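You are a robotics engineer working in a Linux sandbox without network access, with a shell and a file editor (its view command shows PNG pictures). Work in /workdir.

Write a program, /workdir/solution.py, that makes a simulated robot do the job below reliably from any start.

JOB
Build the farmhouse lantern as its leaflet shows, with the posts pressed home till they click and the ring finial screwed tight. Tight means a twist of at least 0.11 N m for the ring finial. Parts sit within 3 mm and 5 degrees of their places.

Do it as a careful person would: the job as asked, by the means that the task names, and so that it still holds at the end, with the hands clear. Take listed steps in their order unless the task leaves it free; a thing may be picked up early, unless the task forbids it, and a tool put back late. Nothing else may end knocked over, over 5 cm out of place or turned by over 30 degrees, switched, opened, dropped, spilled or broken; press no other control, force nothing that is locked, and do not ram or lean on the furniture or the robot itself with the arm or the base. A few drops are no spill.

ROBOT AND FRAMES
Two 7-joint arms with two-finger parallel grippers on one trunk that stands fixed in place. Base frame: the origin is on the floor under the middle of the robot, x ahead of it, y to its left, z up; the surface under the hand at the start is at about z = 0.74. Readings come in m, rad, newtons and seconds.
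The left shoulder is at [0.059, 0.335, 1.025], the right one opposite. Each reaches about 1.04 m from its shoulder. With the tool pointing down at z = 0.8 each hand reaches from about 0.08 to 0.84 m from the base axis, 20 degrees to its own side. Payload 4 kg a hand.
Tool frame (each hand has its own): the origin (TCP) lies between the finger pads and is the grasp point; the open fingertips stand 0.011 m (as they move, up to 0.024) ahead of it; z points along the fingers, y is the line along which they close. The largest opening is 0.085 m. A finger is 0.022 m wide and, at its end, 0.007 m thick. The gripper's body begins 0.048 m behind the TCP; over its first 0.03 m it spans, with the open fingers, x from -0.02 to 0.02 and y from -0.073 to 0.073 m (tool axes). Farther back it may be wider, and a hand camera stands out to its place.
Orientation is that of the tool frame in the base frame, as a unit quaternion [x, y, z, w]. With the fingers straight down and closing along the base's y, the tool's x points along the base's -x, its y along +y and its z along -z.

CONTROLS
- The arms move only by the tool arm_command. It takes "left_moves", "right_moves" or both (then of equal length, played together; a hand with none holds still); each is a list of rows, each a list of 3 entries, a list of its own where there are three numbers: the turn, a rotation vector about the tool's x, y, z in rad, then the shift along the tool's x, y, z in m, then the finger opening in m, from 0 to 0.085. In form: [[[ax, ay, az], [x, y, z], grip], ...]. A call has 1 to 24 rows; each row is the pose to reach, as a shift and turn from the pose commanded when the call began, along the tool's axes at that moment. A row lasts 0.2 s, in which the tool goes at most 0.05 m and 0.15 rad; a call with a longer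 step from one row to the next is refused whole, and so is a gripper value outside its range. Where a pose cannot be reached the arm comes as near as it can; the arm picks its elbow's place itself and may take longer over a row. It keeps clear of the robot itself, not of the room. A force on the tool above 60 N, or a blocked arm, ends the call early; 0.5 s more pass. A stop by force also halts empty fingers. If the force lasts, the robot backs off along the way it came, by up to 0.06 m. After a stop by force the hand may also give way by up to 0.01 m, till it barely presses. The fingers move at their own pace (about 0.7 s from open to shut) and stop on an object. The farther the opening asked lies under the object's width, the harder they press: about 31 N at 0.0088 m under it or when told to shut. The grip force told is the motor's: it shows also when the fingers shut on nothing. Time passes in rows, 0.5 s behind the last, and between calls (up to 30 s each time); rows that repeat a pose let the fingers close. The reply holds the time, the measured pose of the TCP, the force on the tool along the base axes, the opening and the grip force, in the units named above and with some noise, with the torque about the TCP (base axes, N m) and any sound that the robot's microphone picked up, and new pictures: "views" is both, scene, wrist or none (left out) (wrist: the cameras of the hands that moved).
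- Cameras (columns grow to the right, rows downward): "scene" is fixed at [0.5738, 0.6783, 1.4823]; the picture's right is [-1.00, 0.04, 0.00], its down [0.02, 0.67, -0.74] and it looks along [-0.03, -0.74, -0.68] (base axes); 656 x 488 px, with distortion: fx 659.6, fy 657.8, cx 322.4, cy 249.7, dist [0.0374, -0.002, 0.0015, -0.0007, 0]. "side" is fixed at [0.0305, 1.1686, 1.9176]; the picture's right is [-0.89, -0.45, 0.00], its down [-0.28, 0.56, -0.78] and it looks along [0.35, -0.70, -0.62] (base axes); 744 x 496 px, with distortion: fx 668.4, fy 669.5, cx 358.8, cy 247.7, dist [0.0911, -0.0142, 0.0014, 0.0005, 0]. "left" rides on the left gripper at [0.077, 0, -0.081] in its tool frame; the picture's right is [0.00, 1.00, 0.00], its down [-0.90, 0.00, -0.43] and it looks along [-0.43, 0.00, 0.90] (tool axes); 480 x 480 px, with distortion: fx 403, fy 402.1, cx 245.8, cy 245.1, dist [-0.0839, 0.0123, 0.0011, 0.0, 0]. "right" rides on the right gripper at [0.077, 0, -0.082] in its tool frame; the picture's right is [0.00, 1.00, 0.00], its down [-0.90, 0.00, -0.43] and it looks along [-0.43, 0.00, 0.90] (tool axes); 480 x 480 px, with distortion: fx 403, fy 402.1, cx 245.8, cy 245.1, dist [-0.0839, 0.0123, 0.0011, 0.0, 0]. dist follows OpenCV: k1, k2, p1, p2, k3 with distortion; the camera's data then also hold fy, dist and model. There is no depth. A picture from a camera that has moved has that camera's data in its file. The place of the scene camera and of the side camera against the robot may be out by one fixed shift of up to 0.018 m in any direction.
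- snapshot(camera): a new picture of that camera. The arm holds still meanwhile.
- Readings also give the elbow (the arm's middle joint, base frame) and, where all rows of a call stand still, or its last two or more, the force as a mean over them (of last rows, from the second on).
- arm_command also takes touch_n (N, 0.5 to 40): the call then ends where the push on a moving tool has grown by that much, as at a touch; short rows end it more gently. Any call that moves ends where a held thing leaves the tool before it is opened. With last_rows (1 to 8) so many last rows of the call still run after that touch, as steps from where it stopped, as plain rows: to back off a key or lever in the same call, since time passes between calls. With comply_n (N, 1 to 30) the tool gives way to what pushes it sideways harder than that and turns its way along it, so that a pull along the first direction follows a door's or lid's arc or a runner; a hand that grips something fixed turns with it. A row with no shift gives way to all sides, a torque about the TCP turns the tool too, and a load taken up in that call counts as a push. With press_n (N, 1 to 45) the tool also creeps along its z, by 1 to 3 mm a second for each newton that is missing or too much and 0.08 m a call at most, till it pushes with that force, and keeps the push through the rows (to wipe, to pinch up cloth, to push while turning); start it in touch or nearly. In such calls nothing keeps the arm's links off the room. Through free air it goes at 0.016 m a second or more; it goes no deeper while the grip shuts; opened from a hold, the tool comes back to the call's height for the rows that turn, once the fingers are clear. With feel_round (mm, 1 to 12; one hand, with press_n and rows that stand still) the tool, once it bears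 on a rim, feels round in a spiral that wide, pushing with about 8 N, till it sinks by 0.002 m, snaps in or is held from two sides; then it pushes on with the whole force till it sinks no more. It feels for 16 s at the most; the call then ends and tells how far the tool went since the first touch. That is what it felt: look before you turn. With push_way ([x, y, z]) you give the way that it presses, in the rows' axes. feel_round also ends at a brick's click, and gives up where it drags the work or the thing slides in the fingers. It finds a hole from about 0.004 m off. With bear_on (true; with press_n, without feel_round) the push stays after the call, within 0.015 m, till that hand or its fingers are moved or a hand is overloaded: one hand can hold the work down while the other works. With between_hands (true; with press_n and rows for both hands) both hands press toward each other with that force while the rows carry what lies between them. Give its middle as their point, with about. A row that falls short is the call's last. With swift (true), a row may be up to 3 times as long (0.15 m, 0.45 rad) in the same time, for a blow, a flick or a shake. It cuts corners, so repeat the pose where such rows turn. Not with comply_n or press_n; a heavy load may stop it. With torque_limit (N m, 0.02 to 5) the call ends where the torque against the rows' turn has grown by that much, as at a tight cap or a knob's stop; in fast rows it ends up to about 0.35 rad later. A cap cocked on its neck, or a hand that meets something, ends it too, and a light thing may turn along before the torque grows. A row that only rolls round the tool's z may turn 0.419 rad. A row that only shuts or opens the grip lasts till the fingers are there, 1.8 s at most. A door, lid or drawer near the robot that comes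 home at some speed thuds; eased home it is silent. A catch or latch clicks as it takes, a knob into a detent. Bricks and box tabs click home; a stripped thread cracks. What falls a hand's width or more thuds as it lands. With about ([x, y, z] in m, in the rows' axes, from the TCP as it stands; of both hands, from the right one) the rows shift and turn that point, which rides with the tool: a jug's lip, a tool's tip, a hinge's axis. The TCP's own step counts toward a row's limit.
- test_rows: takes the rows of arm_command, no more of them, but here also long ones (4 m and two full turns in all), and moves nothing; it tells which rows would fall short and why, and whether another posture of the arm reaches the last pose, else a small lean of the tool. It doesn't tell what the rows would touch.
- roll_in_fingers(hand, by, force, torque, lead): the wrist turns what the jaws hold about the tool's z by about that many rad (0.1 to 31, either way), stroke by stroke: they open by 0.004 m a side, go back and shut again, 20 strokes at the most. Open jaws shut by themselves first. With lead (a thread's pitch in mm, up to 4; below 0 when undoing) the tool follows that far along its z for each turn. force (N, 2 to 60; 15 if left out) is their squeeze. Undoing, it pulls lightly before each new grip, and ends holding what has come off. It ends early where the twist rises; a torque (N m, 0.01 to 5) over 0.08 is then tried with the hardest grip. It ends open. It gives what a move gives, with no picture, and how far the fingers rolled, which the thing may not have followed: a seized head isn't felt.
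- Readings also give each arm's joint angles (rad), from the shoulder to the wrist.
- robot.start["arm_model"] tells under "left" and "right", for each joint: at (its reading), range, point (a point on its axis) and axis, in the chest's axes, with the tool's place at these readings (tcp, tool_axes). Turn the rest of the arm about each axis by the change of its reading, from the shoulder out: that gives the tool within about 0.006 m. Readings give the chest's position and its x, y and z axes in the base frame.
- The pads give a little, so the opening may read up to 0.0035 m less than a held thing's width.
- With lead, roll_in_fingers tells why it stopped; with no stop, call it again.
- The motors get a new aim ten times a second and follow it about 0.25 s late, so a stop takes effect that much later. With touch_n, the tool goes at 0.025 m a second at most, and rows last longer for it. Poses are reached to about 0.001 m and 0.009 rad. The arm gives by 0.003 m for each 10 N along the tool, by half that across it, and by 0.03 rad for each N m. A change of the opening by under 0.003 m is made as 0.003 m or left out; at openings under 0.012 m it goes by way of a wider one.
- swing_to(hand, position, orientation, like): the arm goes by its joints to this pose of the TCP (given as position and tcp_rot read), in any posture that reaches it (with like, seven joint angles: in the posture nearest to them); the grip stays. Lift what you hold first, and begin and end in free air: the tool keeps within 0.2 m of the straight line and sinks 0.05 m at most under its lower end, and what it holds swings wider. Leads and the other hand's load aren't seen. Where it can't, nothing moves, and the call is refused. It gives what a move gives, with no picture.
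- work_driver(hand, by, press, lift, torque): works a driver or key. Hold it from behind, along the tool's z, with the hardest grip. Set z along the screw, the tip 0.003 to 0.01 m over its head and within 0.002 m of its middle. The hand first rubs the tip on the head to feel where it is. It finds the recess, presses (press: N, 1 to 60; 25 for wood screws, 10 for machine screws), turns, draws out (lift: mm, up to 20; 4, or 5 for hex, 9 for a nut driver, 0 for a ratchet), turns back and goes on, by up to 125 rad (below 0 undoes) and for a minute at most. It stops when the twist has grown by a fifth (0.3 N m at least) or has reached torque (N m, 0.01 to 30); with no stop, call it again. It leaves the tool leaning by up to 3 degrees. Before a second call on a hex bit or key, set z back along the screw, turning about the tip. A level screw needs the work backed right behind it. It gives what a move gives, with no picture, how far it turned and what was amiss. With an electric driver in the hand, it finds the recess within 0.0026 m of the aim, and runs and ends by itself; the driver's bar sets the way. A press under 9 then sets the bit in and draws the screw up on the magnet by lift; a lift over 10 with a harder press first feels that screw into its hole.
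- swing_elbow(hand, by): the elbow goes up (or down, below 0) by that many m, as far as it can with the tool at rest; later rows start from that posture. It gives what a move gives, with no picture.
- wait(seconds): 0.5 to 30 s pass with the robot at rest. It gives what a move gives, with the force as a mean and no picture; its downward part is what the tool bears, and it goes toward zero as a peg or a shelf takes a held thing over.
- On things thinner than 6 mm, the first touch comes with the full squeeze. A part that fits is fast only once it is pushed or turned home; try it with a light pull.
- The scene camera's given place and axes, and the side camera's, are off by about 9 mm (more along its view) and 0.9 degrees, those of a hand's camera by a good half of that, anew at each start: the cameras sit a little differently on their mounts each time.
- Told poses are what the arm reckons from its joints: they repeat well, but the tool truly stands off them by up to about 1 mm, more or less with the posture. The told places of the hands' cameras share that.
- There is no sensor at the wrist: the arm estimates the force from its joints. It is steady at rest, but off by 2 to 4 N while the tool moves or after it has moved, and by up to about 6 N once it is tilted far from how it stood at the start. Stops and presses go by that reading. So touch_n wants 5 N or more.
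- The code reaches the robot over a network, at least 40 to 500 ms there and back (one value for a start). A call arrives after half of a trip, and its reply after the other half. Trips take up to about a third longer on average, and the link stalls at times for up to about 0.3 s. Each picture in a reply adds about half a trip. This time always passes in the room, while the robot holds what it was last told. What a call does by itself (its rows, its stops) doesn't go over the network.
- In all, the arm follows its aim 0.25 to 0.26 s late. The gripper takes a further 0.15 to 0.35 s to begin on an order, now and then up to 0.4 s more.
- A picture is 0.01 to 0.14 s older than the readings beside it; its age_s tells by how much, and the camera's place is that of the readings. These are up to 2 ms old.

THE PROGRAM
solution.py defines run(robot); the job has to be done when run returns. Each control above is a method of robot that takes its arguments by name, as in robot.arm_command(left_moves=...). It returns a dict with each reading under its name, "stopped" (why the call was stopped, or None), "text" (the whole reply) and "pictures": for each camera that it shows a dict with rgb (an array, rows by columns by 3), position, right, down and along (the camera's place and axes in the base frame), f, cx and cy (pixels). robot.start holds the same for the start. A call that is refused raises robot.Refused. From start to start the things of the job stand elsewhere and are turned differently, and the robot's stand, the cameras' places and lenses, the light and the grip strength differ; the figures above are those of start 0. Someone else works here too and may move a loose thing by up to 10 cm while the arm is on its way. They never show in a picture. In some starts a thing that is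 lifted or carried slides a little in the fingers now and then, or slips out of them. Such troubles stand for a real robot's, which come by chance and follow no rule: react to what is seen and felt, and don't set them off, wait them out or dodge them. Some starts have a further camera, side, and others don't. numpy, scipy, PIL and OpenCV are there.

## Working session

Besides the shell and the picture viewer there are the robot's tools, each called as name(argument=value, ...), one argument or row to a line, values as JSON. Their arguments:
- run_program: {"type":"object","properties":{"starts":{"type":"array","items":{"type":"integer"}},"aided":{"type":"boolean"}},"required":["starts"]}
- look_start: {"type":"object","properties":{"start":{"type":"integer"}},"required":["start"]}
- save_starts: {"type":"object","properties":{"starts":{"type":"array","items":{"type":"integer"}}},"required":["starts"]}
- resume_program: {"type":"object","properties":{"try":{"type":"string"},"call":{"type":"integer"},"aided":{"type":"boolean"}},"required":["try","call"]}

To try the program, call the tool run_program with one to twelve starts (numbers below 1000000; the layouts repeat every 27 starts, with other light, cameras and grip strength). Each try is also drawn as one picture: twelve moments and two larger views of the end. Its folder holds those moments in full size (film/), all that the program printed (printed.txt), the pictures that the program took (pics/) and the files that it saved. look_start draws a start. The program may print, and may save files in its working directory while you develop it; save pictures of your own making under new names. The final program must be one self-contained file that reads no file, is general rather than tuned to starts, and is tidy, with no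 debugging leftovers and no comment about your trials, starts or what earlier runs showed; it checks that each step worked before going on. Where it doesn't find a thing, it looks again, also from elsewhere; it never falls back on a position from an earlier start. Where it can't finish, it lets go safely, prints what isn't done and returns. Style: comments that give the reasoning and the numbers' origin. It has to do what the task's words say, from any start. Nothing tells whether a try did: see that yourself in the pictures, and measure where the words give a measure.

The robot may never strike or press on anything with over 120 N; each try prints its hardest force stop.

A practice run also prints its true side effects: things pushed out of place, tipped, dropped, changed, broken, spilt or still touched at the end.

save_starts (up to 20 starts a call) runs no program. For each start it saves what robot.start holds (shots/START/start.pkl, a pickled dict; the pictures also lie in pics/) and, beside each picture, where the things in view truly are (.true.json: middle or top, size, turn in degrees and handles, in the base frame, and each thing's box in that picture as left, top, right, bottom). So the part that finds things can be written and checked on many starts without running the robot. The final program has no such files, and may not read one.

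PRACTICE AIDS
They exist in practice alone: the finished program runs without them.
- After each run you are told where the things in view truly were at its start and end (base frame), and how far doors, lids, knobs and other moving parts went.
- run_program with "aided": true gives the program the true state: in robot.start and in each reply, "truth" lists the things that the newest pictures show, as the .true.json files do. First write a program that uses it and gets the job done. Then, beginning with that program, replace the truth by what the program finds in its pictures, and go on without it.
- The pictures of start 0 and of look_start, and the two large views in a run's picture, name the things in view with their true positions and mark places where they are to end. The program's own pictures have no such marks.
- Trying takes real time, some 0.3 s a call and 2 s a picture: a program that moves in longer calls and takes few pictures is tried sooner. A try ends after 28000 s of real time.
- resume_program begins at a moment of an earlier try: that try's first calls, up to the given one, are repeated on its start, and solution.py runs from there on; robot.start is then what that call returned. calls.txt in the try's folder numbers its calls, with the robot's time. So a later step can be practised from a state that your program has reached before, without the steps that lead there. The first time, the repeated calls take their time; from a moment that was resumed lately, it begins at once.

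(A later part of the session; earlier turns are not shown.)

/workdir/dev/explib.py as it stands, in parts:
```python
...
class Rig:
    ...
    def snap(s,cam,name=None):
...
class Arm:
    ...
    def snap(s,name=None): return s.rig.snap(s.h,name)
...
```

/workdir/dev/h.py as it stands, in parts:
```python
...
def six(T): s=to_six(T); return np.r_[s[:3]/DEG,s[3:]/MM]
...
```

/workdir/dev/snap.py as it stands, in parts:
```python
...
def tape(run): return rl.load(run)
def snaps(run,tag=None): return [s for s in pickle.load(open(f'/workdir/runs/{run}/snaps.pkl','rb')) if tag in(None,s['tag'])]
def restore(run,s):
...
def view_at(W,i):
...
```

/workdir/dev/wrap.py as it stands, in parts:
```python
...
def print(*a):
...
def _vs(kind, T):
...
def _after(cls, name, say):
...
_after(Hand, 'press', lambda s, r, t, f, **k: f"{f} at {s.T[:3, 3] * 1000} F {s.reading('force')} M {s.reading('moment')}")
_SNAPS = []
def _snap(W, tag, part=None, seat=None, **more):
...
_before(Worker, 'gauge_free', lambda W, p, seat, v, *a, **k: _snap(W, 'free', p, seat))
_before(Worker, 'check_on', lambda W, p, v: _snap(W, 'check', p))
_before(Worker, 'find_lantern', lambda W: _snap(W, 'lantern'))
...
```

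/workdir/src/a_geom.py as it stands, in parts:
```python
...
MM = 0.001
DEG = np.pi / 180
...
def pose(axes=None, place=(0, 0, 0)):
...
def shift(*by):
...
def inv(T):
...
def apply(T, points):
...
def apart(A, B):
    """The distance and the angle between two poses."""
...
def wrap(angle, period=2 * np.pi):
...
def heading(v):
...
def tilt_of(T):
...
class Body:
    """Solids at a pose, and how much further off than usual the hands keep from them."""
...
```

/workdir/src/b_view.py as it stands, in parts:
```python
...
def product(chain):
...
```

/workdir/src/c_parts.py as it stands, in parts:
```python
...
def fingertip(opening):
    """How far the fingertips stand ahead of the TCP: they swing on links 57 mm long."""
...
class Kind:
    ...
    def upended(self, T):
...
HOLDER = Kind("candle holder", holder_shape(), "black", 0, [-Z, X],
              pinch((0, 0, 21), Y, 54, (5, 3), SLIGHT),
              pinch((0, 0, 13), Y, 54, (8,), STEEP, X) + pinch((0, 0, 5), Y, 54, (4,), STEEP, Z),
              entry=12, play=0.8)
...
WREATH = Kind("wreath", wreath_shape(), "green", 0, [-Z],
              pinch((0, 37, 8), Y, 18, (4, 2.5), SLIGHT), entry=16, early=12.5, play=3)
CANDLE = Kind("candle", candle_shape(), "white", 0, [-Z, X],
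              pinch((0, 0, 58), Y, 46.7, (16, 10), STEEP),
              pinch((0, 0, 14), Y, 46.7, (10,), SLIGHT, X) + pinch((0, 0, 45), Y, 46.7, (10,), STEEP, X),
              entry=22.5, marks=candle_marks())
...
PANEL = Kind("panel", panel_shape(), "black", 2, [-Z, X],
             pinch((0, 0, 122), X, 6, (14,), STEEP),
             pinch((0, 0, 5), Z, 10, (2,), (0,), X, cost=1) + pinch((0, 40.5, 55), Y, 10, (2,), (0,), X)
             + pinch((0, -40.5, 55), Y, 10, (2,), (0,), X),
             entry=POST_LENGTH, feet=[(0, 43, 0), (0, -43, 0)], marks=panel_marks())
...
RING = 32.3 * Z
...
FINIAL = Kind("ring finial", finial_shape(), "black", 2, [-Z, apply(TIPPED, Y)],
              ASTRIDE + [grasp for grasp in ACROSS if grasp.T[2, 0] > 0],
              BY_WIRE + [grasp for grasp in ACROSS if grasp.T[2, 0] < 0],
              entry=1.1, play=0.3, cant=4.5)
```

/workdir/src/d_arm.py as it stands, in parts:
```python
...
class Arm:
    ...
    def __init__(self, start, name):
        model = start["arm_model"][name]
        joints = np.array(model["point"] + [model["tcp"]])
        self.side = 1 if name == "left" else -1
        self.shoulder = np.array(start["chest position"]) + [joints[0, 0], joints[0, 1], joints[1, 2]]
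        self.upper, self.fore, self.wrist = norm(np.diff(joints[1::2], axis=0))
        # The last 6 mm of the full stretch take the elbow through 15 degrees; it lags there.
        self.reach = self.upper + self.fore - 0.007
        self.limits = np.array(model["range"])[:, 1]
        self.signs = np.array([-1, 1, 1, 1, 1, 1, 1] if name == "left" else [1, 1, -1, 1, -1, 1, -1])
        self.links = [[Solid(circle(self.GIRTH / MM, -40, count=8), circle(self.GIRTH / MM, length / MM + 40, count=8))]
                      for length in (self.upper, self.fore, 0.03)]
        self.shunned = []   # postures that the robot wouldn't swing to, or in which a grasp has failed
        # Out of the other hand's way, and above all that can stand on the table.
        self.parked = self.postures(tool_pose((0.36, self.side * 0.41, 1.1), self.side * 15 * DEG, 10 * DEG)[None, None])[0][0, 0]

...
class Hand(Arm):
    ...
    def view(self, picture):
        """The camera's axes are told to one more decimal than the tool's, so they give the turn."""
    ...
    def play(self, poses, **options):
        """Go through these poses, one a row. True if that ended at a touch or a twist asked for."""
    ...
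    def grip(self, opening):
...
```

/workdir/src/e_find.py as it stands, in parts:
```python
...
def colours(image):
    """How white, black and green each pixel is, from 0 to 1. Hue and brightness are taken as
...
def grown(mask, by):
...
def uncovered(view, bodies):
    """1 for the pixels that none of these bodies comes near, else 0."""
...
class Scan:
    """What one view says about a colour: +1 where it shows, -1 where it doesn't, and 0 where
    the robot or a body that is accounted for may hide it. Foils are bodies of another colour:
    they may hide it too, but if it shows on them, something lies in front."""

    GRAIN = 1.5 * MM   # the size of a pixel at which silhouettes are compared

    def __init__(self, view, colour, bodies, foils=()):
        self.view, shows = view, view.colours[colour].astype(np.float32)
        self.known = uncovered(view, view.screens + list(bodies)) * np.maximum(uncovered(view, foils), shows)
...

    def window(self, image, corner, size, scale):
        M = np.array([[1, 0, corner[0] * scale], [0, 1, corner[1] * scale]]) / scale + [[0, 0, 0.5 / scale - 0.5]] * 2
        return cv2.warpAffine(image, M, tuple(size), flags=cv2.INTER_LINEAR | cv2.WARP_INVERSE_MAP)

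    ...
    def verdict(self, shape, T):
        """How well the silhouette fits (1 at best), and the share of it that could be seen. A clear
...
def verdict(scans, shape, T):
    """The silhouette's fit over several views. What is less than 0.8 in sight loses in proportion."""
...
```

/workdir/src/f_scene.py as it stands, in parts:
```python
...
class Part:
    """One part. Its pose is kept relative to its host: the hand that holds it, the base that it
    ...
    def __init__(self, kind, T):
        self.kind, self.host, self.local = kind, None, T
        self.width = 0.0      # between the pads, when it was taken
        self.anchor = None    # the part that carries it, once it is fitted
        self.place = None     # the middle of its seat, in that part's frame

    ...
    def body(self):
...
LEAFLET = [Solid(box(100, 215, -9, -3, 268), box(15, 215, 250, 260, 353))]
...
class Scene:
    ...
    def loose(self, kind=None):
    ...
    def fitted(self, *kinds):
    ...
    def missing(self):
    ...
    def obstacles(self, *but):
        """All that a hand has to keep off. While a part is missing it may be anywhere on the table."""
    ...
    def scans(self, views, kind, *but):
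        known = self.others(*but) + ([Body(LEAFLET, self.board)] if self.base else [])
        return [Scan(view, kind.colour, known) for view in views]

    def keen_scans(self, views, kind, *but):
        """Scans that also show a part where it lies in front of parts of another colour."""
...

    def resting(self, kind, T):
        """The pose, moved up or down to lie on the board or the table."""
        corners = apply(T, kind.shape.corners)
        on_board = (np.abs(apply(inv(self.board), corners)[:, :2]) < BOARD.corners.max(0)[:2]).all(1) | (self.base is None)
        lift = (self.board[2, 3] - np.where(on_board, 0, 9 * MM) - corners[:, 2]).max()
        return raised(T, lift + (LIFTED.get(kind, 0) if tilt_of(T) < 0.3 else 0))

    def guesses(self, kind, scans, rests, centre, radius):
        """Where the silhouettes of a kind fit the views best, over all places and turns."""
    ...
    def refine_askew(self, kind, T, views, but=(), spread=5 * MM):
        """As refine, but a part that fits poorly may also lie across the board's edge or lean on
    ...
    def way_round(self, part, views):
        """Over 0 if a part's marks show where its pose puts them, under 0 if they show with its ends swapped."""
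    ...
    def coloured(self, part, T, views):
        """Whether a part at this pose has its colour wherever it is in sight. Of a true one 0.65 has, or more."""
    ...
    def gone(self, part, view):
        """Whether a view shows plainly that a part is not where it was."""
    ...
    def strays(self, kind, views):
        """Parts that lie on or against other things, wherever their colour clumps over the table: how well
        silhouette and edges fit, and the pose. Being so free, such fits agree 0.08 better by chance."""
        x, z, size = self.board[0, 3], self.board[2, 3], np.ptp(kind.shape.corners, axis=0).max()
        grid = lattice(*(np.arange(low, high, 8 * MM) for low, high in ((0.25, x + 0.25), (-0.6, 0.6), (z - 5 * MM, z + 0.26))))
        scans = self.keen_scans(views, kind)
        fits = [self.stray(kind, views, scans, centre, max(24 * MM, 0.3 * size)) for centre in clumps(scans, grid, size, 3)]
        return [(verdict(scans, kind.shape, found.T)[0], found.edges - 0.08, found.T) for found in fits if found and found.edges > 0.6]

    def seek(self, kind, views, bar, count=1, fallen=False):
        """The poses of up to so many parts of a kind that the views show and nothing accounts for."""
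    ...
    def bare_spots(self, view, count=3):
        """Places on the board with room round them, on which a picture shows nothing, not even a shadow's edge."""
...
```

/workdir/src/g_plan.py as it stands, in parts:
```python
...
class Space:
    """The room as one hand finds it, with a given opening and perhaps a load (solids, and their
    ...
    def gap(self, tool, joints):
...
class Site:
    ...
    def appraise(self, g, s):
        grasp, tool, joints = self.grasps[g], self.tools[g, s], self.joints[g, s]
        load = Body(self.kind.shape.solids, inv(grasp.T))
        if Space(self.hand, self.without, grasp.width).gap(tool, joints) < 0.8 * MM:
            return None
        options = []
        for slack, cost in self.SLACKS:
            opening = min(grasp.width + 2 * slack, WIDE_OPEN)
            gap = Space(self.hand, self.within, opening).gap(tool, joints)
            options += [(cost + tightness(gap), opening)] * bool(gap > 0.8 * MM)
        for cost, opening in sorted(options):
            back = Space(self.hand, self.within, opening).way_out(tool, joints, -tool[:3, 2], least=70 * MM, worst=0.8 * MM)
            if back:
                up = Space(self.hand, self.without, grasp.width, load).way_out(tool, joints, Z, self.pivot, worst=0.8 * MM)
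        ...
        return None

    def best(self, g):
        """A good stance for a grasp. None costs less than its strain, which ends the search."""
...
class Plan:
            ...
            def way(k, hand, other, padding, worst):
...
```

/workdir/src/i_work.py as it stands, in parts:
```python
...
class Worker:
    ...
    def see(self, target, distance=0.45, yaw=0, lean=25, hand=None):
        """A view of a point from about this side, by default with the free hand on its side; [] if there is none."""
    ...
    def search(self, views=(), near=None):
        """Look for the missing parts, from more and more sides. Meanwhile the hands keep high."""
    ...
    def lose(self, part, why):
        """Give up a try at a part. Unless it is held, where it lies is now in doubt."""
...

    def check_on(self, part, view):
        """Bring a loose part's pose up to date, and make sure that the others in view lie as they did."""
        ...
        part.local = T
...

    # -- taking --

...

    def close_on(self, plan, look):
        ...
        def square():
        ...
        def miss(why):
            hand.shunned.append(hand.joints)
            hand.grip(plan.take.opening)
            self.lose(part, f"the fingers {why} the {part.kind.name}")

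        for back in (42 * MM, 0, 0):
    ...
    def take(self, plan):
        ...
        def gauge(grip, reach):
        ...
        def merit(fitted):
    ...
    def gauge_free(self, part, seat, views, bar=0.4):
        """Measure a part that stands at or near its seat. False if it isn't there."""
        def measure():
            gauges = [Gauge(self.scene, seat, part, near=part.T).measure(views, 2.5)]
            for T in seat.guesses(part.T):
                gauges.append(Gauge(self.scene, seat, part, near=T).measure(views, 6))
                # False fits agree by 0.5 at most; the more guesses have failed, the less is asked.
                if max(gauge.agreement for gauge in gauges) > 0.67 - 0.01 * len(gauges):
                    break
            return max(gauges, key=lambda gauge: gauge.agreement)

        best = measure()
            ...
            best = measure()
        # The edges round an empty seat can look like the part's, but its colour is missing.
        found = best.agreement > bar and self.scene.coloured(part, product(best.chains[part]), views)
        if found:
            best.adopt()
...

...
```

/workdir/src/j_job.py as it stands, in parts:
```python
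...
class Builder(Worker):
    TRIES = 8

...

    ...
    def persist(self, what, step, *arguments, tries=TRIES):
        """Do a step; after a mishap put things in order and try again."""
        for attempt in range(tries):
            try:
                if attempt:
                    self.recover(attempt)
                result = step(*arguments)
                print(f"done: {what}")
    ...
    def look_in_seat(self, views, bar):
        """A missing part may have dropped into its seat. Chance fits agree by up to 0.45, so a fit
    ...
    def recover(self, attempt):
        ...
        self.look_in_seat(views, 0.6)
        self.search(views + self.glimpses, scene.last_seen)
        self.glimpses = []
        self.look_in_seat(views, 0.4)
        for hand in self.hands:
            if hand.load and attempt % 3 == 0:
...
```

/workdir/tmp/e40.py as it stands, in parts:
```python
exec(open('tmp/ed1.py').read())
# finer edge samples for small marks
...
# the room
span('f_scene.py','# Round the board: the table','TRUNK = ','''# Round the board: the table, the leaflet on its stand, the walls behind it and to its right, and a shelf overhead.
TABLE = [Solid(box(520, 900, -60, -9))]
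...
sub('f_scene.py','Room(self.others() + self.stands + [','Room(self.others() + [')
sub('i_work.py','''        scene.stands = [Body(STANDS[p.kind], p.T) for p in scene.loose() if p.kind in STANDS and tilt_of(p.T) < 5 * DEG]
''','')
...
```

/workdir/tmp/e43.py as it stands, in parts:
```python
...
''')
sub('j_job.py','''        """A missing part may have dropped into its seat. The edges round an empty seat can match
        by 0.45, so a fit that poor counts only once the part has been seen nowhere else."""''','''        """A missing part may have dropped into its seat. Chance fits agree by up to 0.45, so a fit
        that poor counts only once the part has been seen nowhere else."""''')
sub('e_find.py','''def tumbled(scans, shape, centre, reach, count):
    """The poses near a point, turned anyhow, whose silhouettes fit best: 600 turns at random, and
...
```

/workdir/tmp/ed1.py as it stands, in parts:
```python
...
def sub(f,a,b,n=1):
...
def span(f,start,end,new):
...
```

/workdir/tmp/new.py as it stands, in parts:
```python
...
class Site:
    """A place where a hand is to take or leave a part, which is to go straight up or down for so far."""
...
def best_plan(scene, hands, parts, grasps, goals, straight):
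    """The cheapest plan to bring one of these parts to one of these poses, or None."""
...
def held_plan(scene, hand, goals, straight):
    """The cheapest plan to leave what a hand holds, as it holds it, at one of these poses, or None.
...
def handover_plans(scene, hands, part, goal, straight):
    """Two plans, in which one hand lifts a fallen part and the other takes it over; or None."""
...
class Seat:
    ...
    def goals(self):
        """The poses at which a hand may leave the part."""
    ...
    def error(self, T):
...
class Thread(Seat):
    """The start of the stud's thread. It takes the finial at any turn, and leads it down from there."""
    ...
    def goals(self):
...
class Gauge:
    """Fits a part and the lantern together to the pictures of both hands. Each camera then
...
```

```bash
cd /workdir && cat > tmp/e41.py <<'EOF'
exec(open('tmp/ed1.py').read())
span('e_find.py','''    """What one view says about a colour''','''    def window(self''','''    """What one view says about a colour: +1 where it shows, -1 where it doesn't, and 0 where it
    isn't known, since the robot or something that is accounted for stands there."""

    GRAIN = 1.5 * MM   # the size of a pixel at which silhouettes are compared

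    def __init__(self, view, colour, known):
        self.view, self.known = view, (known * uncovered(view, view.screens)).astype(np.float32)
        self.signs = (2 * view.colours[colour].astype(np.float32) - 1) * self.known

''')
span('f_scene.py','''        return [Scan(view, kind.colour, known) for view in views]''','''    def resting(self''','''        return [Scan(view, kind.colour, uncovered(view, known)) for view in views]

    def keen_scan(self, view, kind):
        """A scan that also shows a part in front of parts of another colour: those may hide it, but if
        its colour shows on them, it lies in front. The white base shows only round holder and wreath."""
        known, white = uncovered(view, [Body(LEAFLET, self.board)]), kind.colour == self.base.kind.colour
        mat = self.fitted(HOLDER, WREATH) * white
        for part in set(self.parts) - set(mat):
            shown = view.colours[kind.colour] * (part.kind.colour != kind.colour)
            if part is self.base and white:
                shown = 1 - grown(uncovered(view, [p.body() for p in mat]), 5)
            known = known * np.maximum(uncovered(view, [part.body()]), shown)
        return Scan(view, kind.colour, known)

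''')
sub('f_scene.py','scans = self.keen_scans(views, kind)','scans = [self.keen_scan(view, kind) for view in views]')
sub('f_scene.py','''        self.width = 0.0      # between the pads, when it was taken
''','''        self.width = 0.0      # between the pads, when it was taken
        self.proof = 0.0      # how well the looks so far bear out which end is its top
''')
span('i_work.py','''    def check_on(self, part, view):''','''    # -- taking --''','''    def check_on(self, part, *views):
        """Bring a loose part's pose up to date, and make sure that the others in view lie as they did."""
        scene, kind = self.scene, part.kind
        T, edges, _ = scene.refine_askew(kind, part.T, views, [part], spread=2.5 * MM)
        if edges < 0.3 or edges < 0.55 and verdict(scene.scans(views, kind, part), kind.shape, T)[0] < 0.5:
            self.glimpses = list(views)
            self.lose(part, f"the {kind.name} is no longer where it was")
        if kind is PANEL and tilt_of(T) < 10 * DEG:
            # The hand sees it edge-on, so the fit wanders along the slot, in which it has no play.
            T = T @ shift(-(inv(part.T) @ T)[1, 3] * Y)
        part.local = T
        if kind.marks and tilt_of(T) > 30 * DEG:
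            part.proof += scene.way_round(part, views)
            if part.proof < 0:
                part.local, part.proof = kind.upended(T), -part.proof
        for other in scene.loose():
            if other is not part and any(scene.gone(other, view) for view in views):
                self.lose(other, f"the {other.kind.name} is no longer where it was")

    def examine(self, part):
        """Look closely at a part that has turned up again: from above, and at the end that faces the robot."""
        along = wrap(heading(part.T[:3, 2]), np.pi) / DEG * (tilt_of(part.T) > 30 * DEG)
        if views := self.see(part.middle, 0.22) + self.see(part.middle, 0.22, along, 60):
            self.check_on(part, *views)

''')
sub('i_work.py','''        def measure():
            gauges = [Gauge(self.scene, seat, part, near=part.T).measure(views, 2.5)]
            for T in seat.guesses(part.T):
                gauges.append(Gauge(self.scene, seat, part, near=T).measure(views, 6))
                # False fits agree by 0.5 at most; the more guesses have failed, the less is asked.
                if max(gauge.agreement for gauge in gauges) > 0.67 - 0.01 * len(gauges):
                    break
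            return max(gauges, key=lambda gauge: gauge.agreement)
''','''        def merit(gauge):
            """The edges of an empty seat can look like the part's, but then it is sunk into it, or lacks its colour."""
            T = product(gauge.chains[part])
            return gauge.agreement * (seat.error(T)[2, 3] > -4.5 * MM and self.scene.coloured(part, T, views))

        def measure():
            gauges = [Gauge(self.scene, seat, part, near=part.T).measure(views, 2.5)]
            for T in seat.guesses(part.T):
                gauges.append(Gauge(self.scene, seat, part, near=T).measure(views, 6))
                # False fits agree by 0.5 at most; the more guesses have failed, the less is asked.
                if max(gauge.agreement for gauge in gauges) > 0.67 - 0.01 * len(gauges):
                    break
            return max(gauges, key=merit)
''')
sub('i_work.py','''        # The edges round an empty seat can look like the part's, but its colour is missing.
        found = best.agreement > bar and self.scene.coloured(part, product(best.chains[part]), views)
''','''        found = merit(best) > bar
''')
sub('j_job.py','''        self.search(views + self.glimpses, scene.last_seen)
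        self.glimpses = []
        self.look_in_seat(views, 0.4)
''','''        known, glimpses, self.glimpses = list(scene.parts), self.glimpses, []
        self.search(views + glimpses, scene.last_seen)
        for part in scene.loose():
            if part not in known:
                self.examine(part)
        self.look_in_seat(views, 0.4)
''')
# grasps that have failed twice are not tried again
sub('d_arm.py','''        self.shunned = []   # postures that the robot wouldn't swing to, or in which a grasp has failed
''','''        self.shunned = []   # postures that the robot wouldn't swing to, or in which a grasp has failed
        self.misses = []    # tool poses at which a grasp has failed in this step
''')
sub('g_plan.py','''        if Space(self.hand, self.without, grasp.width).gap(tool, joints) < 0.8 * MM:
            return None
''','''        # One miss may be chance; two in one place mean that something unknown is in the way.
        misses = sum(np.less(apart(tool, miss), (15 * MM, 20 * DEG)).all() for miss in self.hand.misses)
        if misses >= 2 or Space(self.hand, self.without, grasp.width).gap(tool, joints) < 0.8 * MM:
            return None
''')
sub('i_work.py','''            hand.shunned.append(hand.joints)
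            hand.grip(plan.take.opening)
''','''            hand.shunned.append(hand.joints)
            hand.misses.append(square())
            hand.grip(plan.take.opening)
''')
sub('j_job.py','''        for attempt in range(tries):
            try:
''','''        for attempt in range(tries):
            if attempt % 6 == 0:
                self.left.misses, self.right.misses = [], []
            try:
''')
sub('j_job.py','TRIES = 8','TRIES = 10')
EOF
python3 tmp/e41.py; sed -i "s/^_before(Worker, 'check_on', lambda W, p, v: /_before(Worker, 'check_on', lambda W, p, *v: /" dev/wrap.py
cat >> tmp/addwrap.txt <<'EOF'
EOF
python3 - <<'EOF'
s=open('/workdir/dev/wrap.py').read()
s=s.replace("_SNAPS = []","_after(Scene, 'way_round', lambda s, r, t, p, v: f\"{p.kind.name} {r:.1f} {_vs(p.kind, p.T)}\")\n_SNAPS = []",1)
open('/workdir/dev/wrap.py','w').write(s)
EOF
export OMP_NUM_THREADS=1; python3 dev/s36.py 028_start210 137 142 candle 128; python3 dev/s36.py 028_start210 137 148 candle 128
```

```text
   stray [ 0.598 -0.001  0.815] tilt 67 edges 0.71 colour 0.96
3 views [(array([ 0.598, -0.001,  0.815]), 67)] 12.9
6 views [] 25.3
```

```bash
cd /workdir && cat > dev/s42.py <<'EOF'
exec(open('/workdir/dev/snap.py').read())
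def plans(W,p,seat):
    sc=W.scene;kind=p.kind;st=kind.entry-kind.early+3*MM;t=time.time()
    a=best_plan(sc,W.hands,[p],kind.grasps,seat.goals,st)
    b=not a and kind is not FINIAL and handover_plans(sc,W.hands,p,seat.goals[0],st)
    c=None
    if not a and not b:
        c=any(Site(h,kind,kind.lifts,p.T,20*MM,sc.obstacles(p)).best(g) for h in W.hands for g in range(len(kind.lifts)))
    return ('direct' if a else 'handover' if b else 'lift' if c else 'NONE'),round(time.time()-t,1),a
if __name__=='__main__':
    run='028_start210';s=[s for s in snaps(run) if s['n']<=128][-1];W=restore(run,s);sc=W.scene;sc.wary=False
    for p in list(sc.parts):
        if p.kind is CANDLE: sc.parts.remove(p)
    for h in W.hands: h.load=None
    views=[view_at(W,i) for i in (137,140,142)]
    T,=sc.seek(CANDLE,views,0.95,1,True);p=Part(CANDLE,T);sc.parts.append(p)
    print(sc.way_round(p,views),T[:3,2],plans(W,p,W.seat)[:2])
    run='028_start207';s=[s for s in snaps(run,'fetch') if s['n']<=503][-1];W=restore(run,s);sc=W.scene
    seat=Thread(FINIAL,W.seat.anchor,W.seat.offset);p=sc.loose(FINIAL)[0];r=plans(W,p,seat);print(r[:2])
    if r[2]: print(r[2].hand.name,six(r[2].take.back.tools[0]),r[2].take.back.gap,r[2].take.cost)
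    run='028_start201';s=[s for s in snaps(run,'aside') if s['n']<=372][-1];W=restore(run,s);sc=W.scene;p=W.part;print(p.kind.name,p.host.name)
    spots=[spot for spot in sc.bare_spots(view_at(W,374))];print(spots)
    for poses in p.kind.on_board:
        t=time.time();goals=[sc.resting(p.kind,shift(spot)@T@shift(-p.kind.shape.middle)) for spot in spots for T in poses]
        print(len(poses),round(tilt_of(poses[0])/DEG),bool(held_plan(sc,p.host,goals,10*MM)),round(time.time()-t,1))
EOF
OMP_NUM_THREADS=1 python3 dev/s42.py
```

```text
-0.1765735510086741 [-0.556  0.732  0.394] ('direct', 0.7)
('lift', 2.0)
panel left
[array([ 0.701, -0.215,  0.749]), array([ 0.641, -0.195,  0.749]), array([ 0.761, -0.215,  0.749])]
5 90 False 0.1
12 90 False 0.1
12 65 True 0.5
12 40 True 0.6
```

```bash
cd /workdir && cat > dev/s43.py <<'EOF'
exec(open('/workdir/dev/snap.py').read())
run='028_start201';L=tape(run)
for i in list(range(168,173))+list(range(192,200)):
    n,k,r=L[i]
    if 'left_position' in r:
        T=pose(Rotation.from_quat(r['left_tcp_rot']).as_matrix(),r['left_position']);tip=fingertip(r['left_opening'])
        print(i,n,len(k.get('left_moves',[])),'open',r['left_opening'],'gf',r['left_gripper_force'],'tips z',np.round([apply(T,(x,0,tip))[2]*1000 for x in (-0.011,0,0.011)],1),r['left_force'],(r['stopped'] or '')[:60])
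for n in (168,192):
    s=[s for s in snaps(run,'check') if s['n']==n][0];W=restore(run,s);p=W.part;r=L[n+2][2]
    T=pose(Rotation.from_quat(r['left_tcp_rot']).as_matrix(),r['left_position'])
    print('tip in part',apply(inv(p.T)@T,(0,0,fingertip(0.01)))*1000,'closing',(inv(p.T)@T)[:3,1],'ring centre z',apply(p.T,RING*MM)[2])
EOF
python3 dev/s43.py; grep -h "take width" runs/02[1-8]_*/log.txt | awk '{w=$5} w>7.5 && w<13' | head -20; cat dev/mock.py | head -60
```

```text
169 arm_command 1 open 0.0312 gf 0.1 tips z [758.  755.7 753.5] [0.7, -2.4, -0.9] 
170 arm_command 1 open 0.0093 gf 35.7 tips z [757.6 755.3 752.9] [0.5, -0.5, 1.6] 
171 arm_command 20 open 0.0 gf 26.5 tips z [792.7 790.4 788.1] [0.0, 0.1, -0.5] stopped in row 5 (left hand): the held thing left the tool; 
172 arm_command 1 open 0.024 gf 0.0 tips z [793.1 790.8 788.4] [-0.2, -0.9, -0.7] 
193 arm_command 1 open 0.0096 gf 35.8 tips z [753.3 755.7 758. ] [1.3, -2.6, 2.4] 
194 arm_command 14 open 0.0072 gf 36.4 tips z [865.2 867.5 869.8] [1.0, -1.4, -2.7] 
195 swing_to 0 open 0.0072 gf 34.8 tips z [841.2 843.8 846.4] [0.1, -0.7, -1.9] 
196 arm_command 24 open 0.0072 gf 35.9 tips z [782.3 784.7 787.1] [0.7, -1.0, -0.7] 
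197 arm_command 10 open 0.0069 gf 35.6 tips z [759.7 762.  764.4] [-0.6, 0.0, 2.6] 
198 arm_command 8 open 0.0 gf 25.9 tips z [758.6 761.  763.3] [1.8, -1.0, 3.1] stopped in row 4 (left hand): the force on the tool changed 
199 arm_command 10 open 0.0 gf 27.9 tips z [776.6 779.  781.3] [0.3, -1.4, -1.5] stopped in row 3 (left hand): the held thing left the tool; 
tip in part [13.525  0.255 24.821] closing [-0.864 -0.08   0.497] ring centre z 0.7543657601947367
tip in part [ -14.375 -111.009    8.168] closing [ 0.865 -0.077  0.497] ring centre z 0.7540664553619145
[20 956s]      take width 12.9 in hand [-0.    0.15  0.    0.04  0.   -0.71]
[501 1231s]      take width 12.8 in hand [ 0.   -0.44  0.   -0.48  0.   -0.08]
[361 692s]      take width 10.8 in hand [ 0.    0.31  0.   -0.25  0.   -0.25]
[194 530s]      take width 9.6 in hand [ 0.   -0.31 -0.   -0.87  0.    1.23]
[451 1230s]      take width 10.9 in hand [ 0.   -0.1   0.    0.28  0.    0.63]
exec(open('/workdir/dev/lay.py').read())
import copy,traceback
class Mock:
    """Kinematics only."""
    class Refused(Exception): pass
    def __init__(s):
        s.start=START;s.state={k:v for k,v in START.items() if k!='pictures'};s.t=0;s.swings=0;s.width={}
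    def bind(s,W): s.W=W;s.H={h.name:h for h in W.hands};s.cmd={n:h.T for n,h in s.H.items()}
    def put(s,n,T,q):
        s.cmd[n]=T;s.state=dict(s.state);s.state.update({n+'_position':T[:3,3].copy(),n+'_tcp_rot':Rotation.from_matrix(T[:3,:3]).as_quat(),n+'_joint angles':q,'text':'','stopped':None})
    def swing_to(s,hand,position,orientation,like):
        s.t+=2+2*np.abs(np.array(like)-s.H[hand].joints).max();s.swings+=1
        s.put(hand,pose(Rotation.from_quat(orientation).as_matrix(),position),np.array(like));return s.state
    def arm_command(s,**kw):
        n='left' if 'left_moves' in kw else 'right';rows=kw[n+'_moves'];h=s.H[n];q=h.joints;T0=T=s.cmd[n];s.t+=0.6+0.2*len(rows)
        if 'touch_n' in kw and any(f.name=='press_home' for f in traceback.extract_stack()[-5:-4]): rows=rows[:4]
        if traceback.extract_stack()[-4].name=='wring': rows=[]
        g=h.order
        for r,p,g in rows:
            N=T0@from_six(np.r_[r,p]);d,a=apart(T,N);T=N
            if d>0.05 or a>(0.419 if norm(np.array(r)[:2])<1e-3 else 0.15): print('   ROW TOO LONG',d,a,[f.name for f in traceback.extract_stack()[-5:-1]])
            f=h.following(T,q)
            if f is None: s.short=getattr(s,'short',0)+1;s.where=[f.name for f in traceback.extract_stack()[-5:-1]]
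            else: q=f
        s.put(n,T,q);s.state[n+'_opening']=max(g,s.width.get(n,0),0.0066*bool(s.W.scene.fitted(FINIAL)))
        if 'press_n' in kw: s.state['text']='heard: snap'
        if 'touch_n' in kw and any(f.name=='press_home' for f in traceback.extract_stack()[-5:-4]): s.state['stopped']='asked'
        if 'torque_limit' in kw and s.W.seat:
            s.strokes=getattr(s,'strokes',0)+1
            if s.W.seat.to_go(s.W.scene.fitted(FINIAL)[0].T)<0.2*MM: s.state['stopped']='asked';s.state[n+'_moment']=[0,0,0.5]
        return s.state
def mocked(k):
    M=Mock();W=Builder(M);M.bind(W);W.scene=world(k);W.survey=lambda:None;W.M=M
    W.check_on=lambda part,view:None
    old_close=W.close_on
    def close_on(plan,look):
        M.width[plan.hand.name]=plan.grasp.width;old_close(plan,lambda:None)
    W.close_on=close_on
    W.align=lambda *a,**k:None
    for h in W.hands:
        h.look=lambda:None
        h.swing_to(h.forward(h.parked)[1][0],h.parked)
    def sink(part,seat,aside):
        W.lower(part,seat,part.kind.early)
    old_let=W.let_go
    def let_go(hand,o): M.width.pop(hand.name,0);old_let(hand,o)
    def gauge_free(part,seat,views,bar=0):
        T=seat.home(raised(part.T,-0.5*MM*(part.kind is FINIAL and bool(part.host) and seat.to_go(part.T)>5*MM)));part.local=inv(part.host.T)@T if part.host else T;return True
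    def bare(view,count=3):
        class V:
            image=np.ones((480,480,3),np.float32)
            project=staticmethod(lambda p:np.full(p.shape[:-1]+(2,),100.)+500*(p[...,1:2]>W.scene.board[1,3]+0.03))
            inside=staticmethod(lambda p:(p<480).all(-1))
        return Scene.bare_spots(W.scene,V)
    W.scene.bare_spots=bare
    W.sink=sink;W.gauge_free=gauge_free;W.let_go=let_go;W.search=lambda *a:None
    W.persist=lambda what,step,*a,tries=1:Builder.persist(W,what,step,*a,tries=1)
    return W
if __name__=='__main__':
    import builtins
```

```bash
cd /workdir; wc -l src/*.py; cat build.sh; ls; grep -n "BY_WIRE" src/*.py
```

```text
   296 src/a_geom.py
   243 src/b_view.py
   261 src/c_parts.py
   334 src/d_arm.py
   178 src/e_find.py
   353 src/f_scene.py
   261 src/g_plan.py
   156 src/h_align.py
   445 src/i_work.py
   343 src/j_job.py
  2870 total
#!/bin/bash
# build.sh [dev [extra files]]: joins the modules into solution.py
cd /workdir
cat src/[a-z]_*.py > tmp/new.py
if [ "$1" = dev ]; then shift; cat dev/wrap.py "$@" >> tmp/new.py; fi
python3 -m py_compile tmp/new.py && cp tmp/new.py solution.py && wc -l solution.py
build.sh
dev
old
pics
runs
shots
solution.py
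src
start0
tmp
src/c_parts.py:255:BY_WIRE = [grasp for way in (apply(turn(Y * skew * DEG), Z) for skew in range(-120, 121, 30))
src/c_parts.py:260:              BY_WIRE + [grasp for grasp in ACROSS if grasp.T[2, 0] < 0],
```

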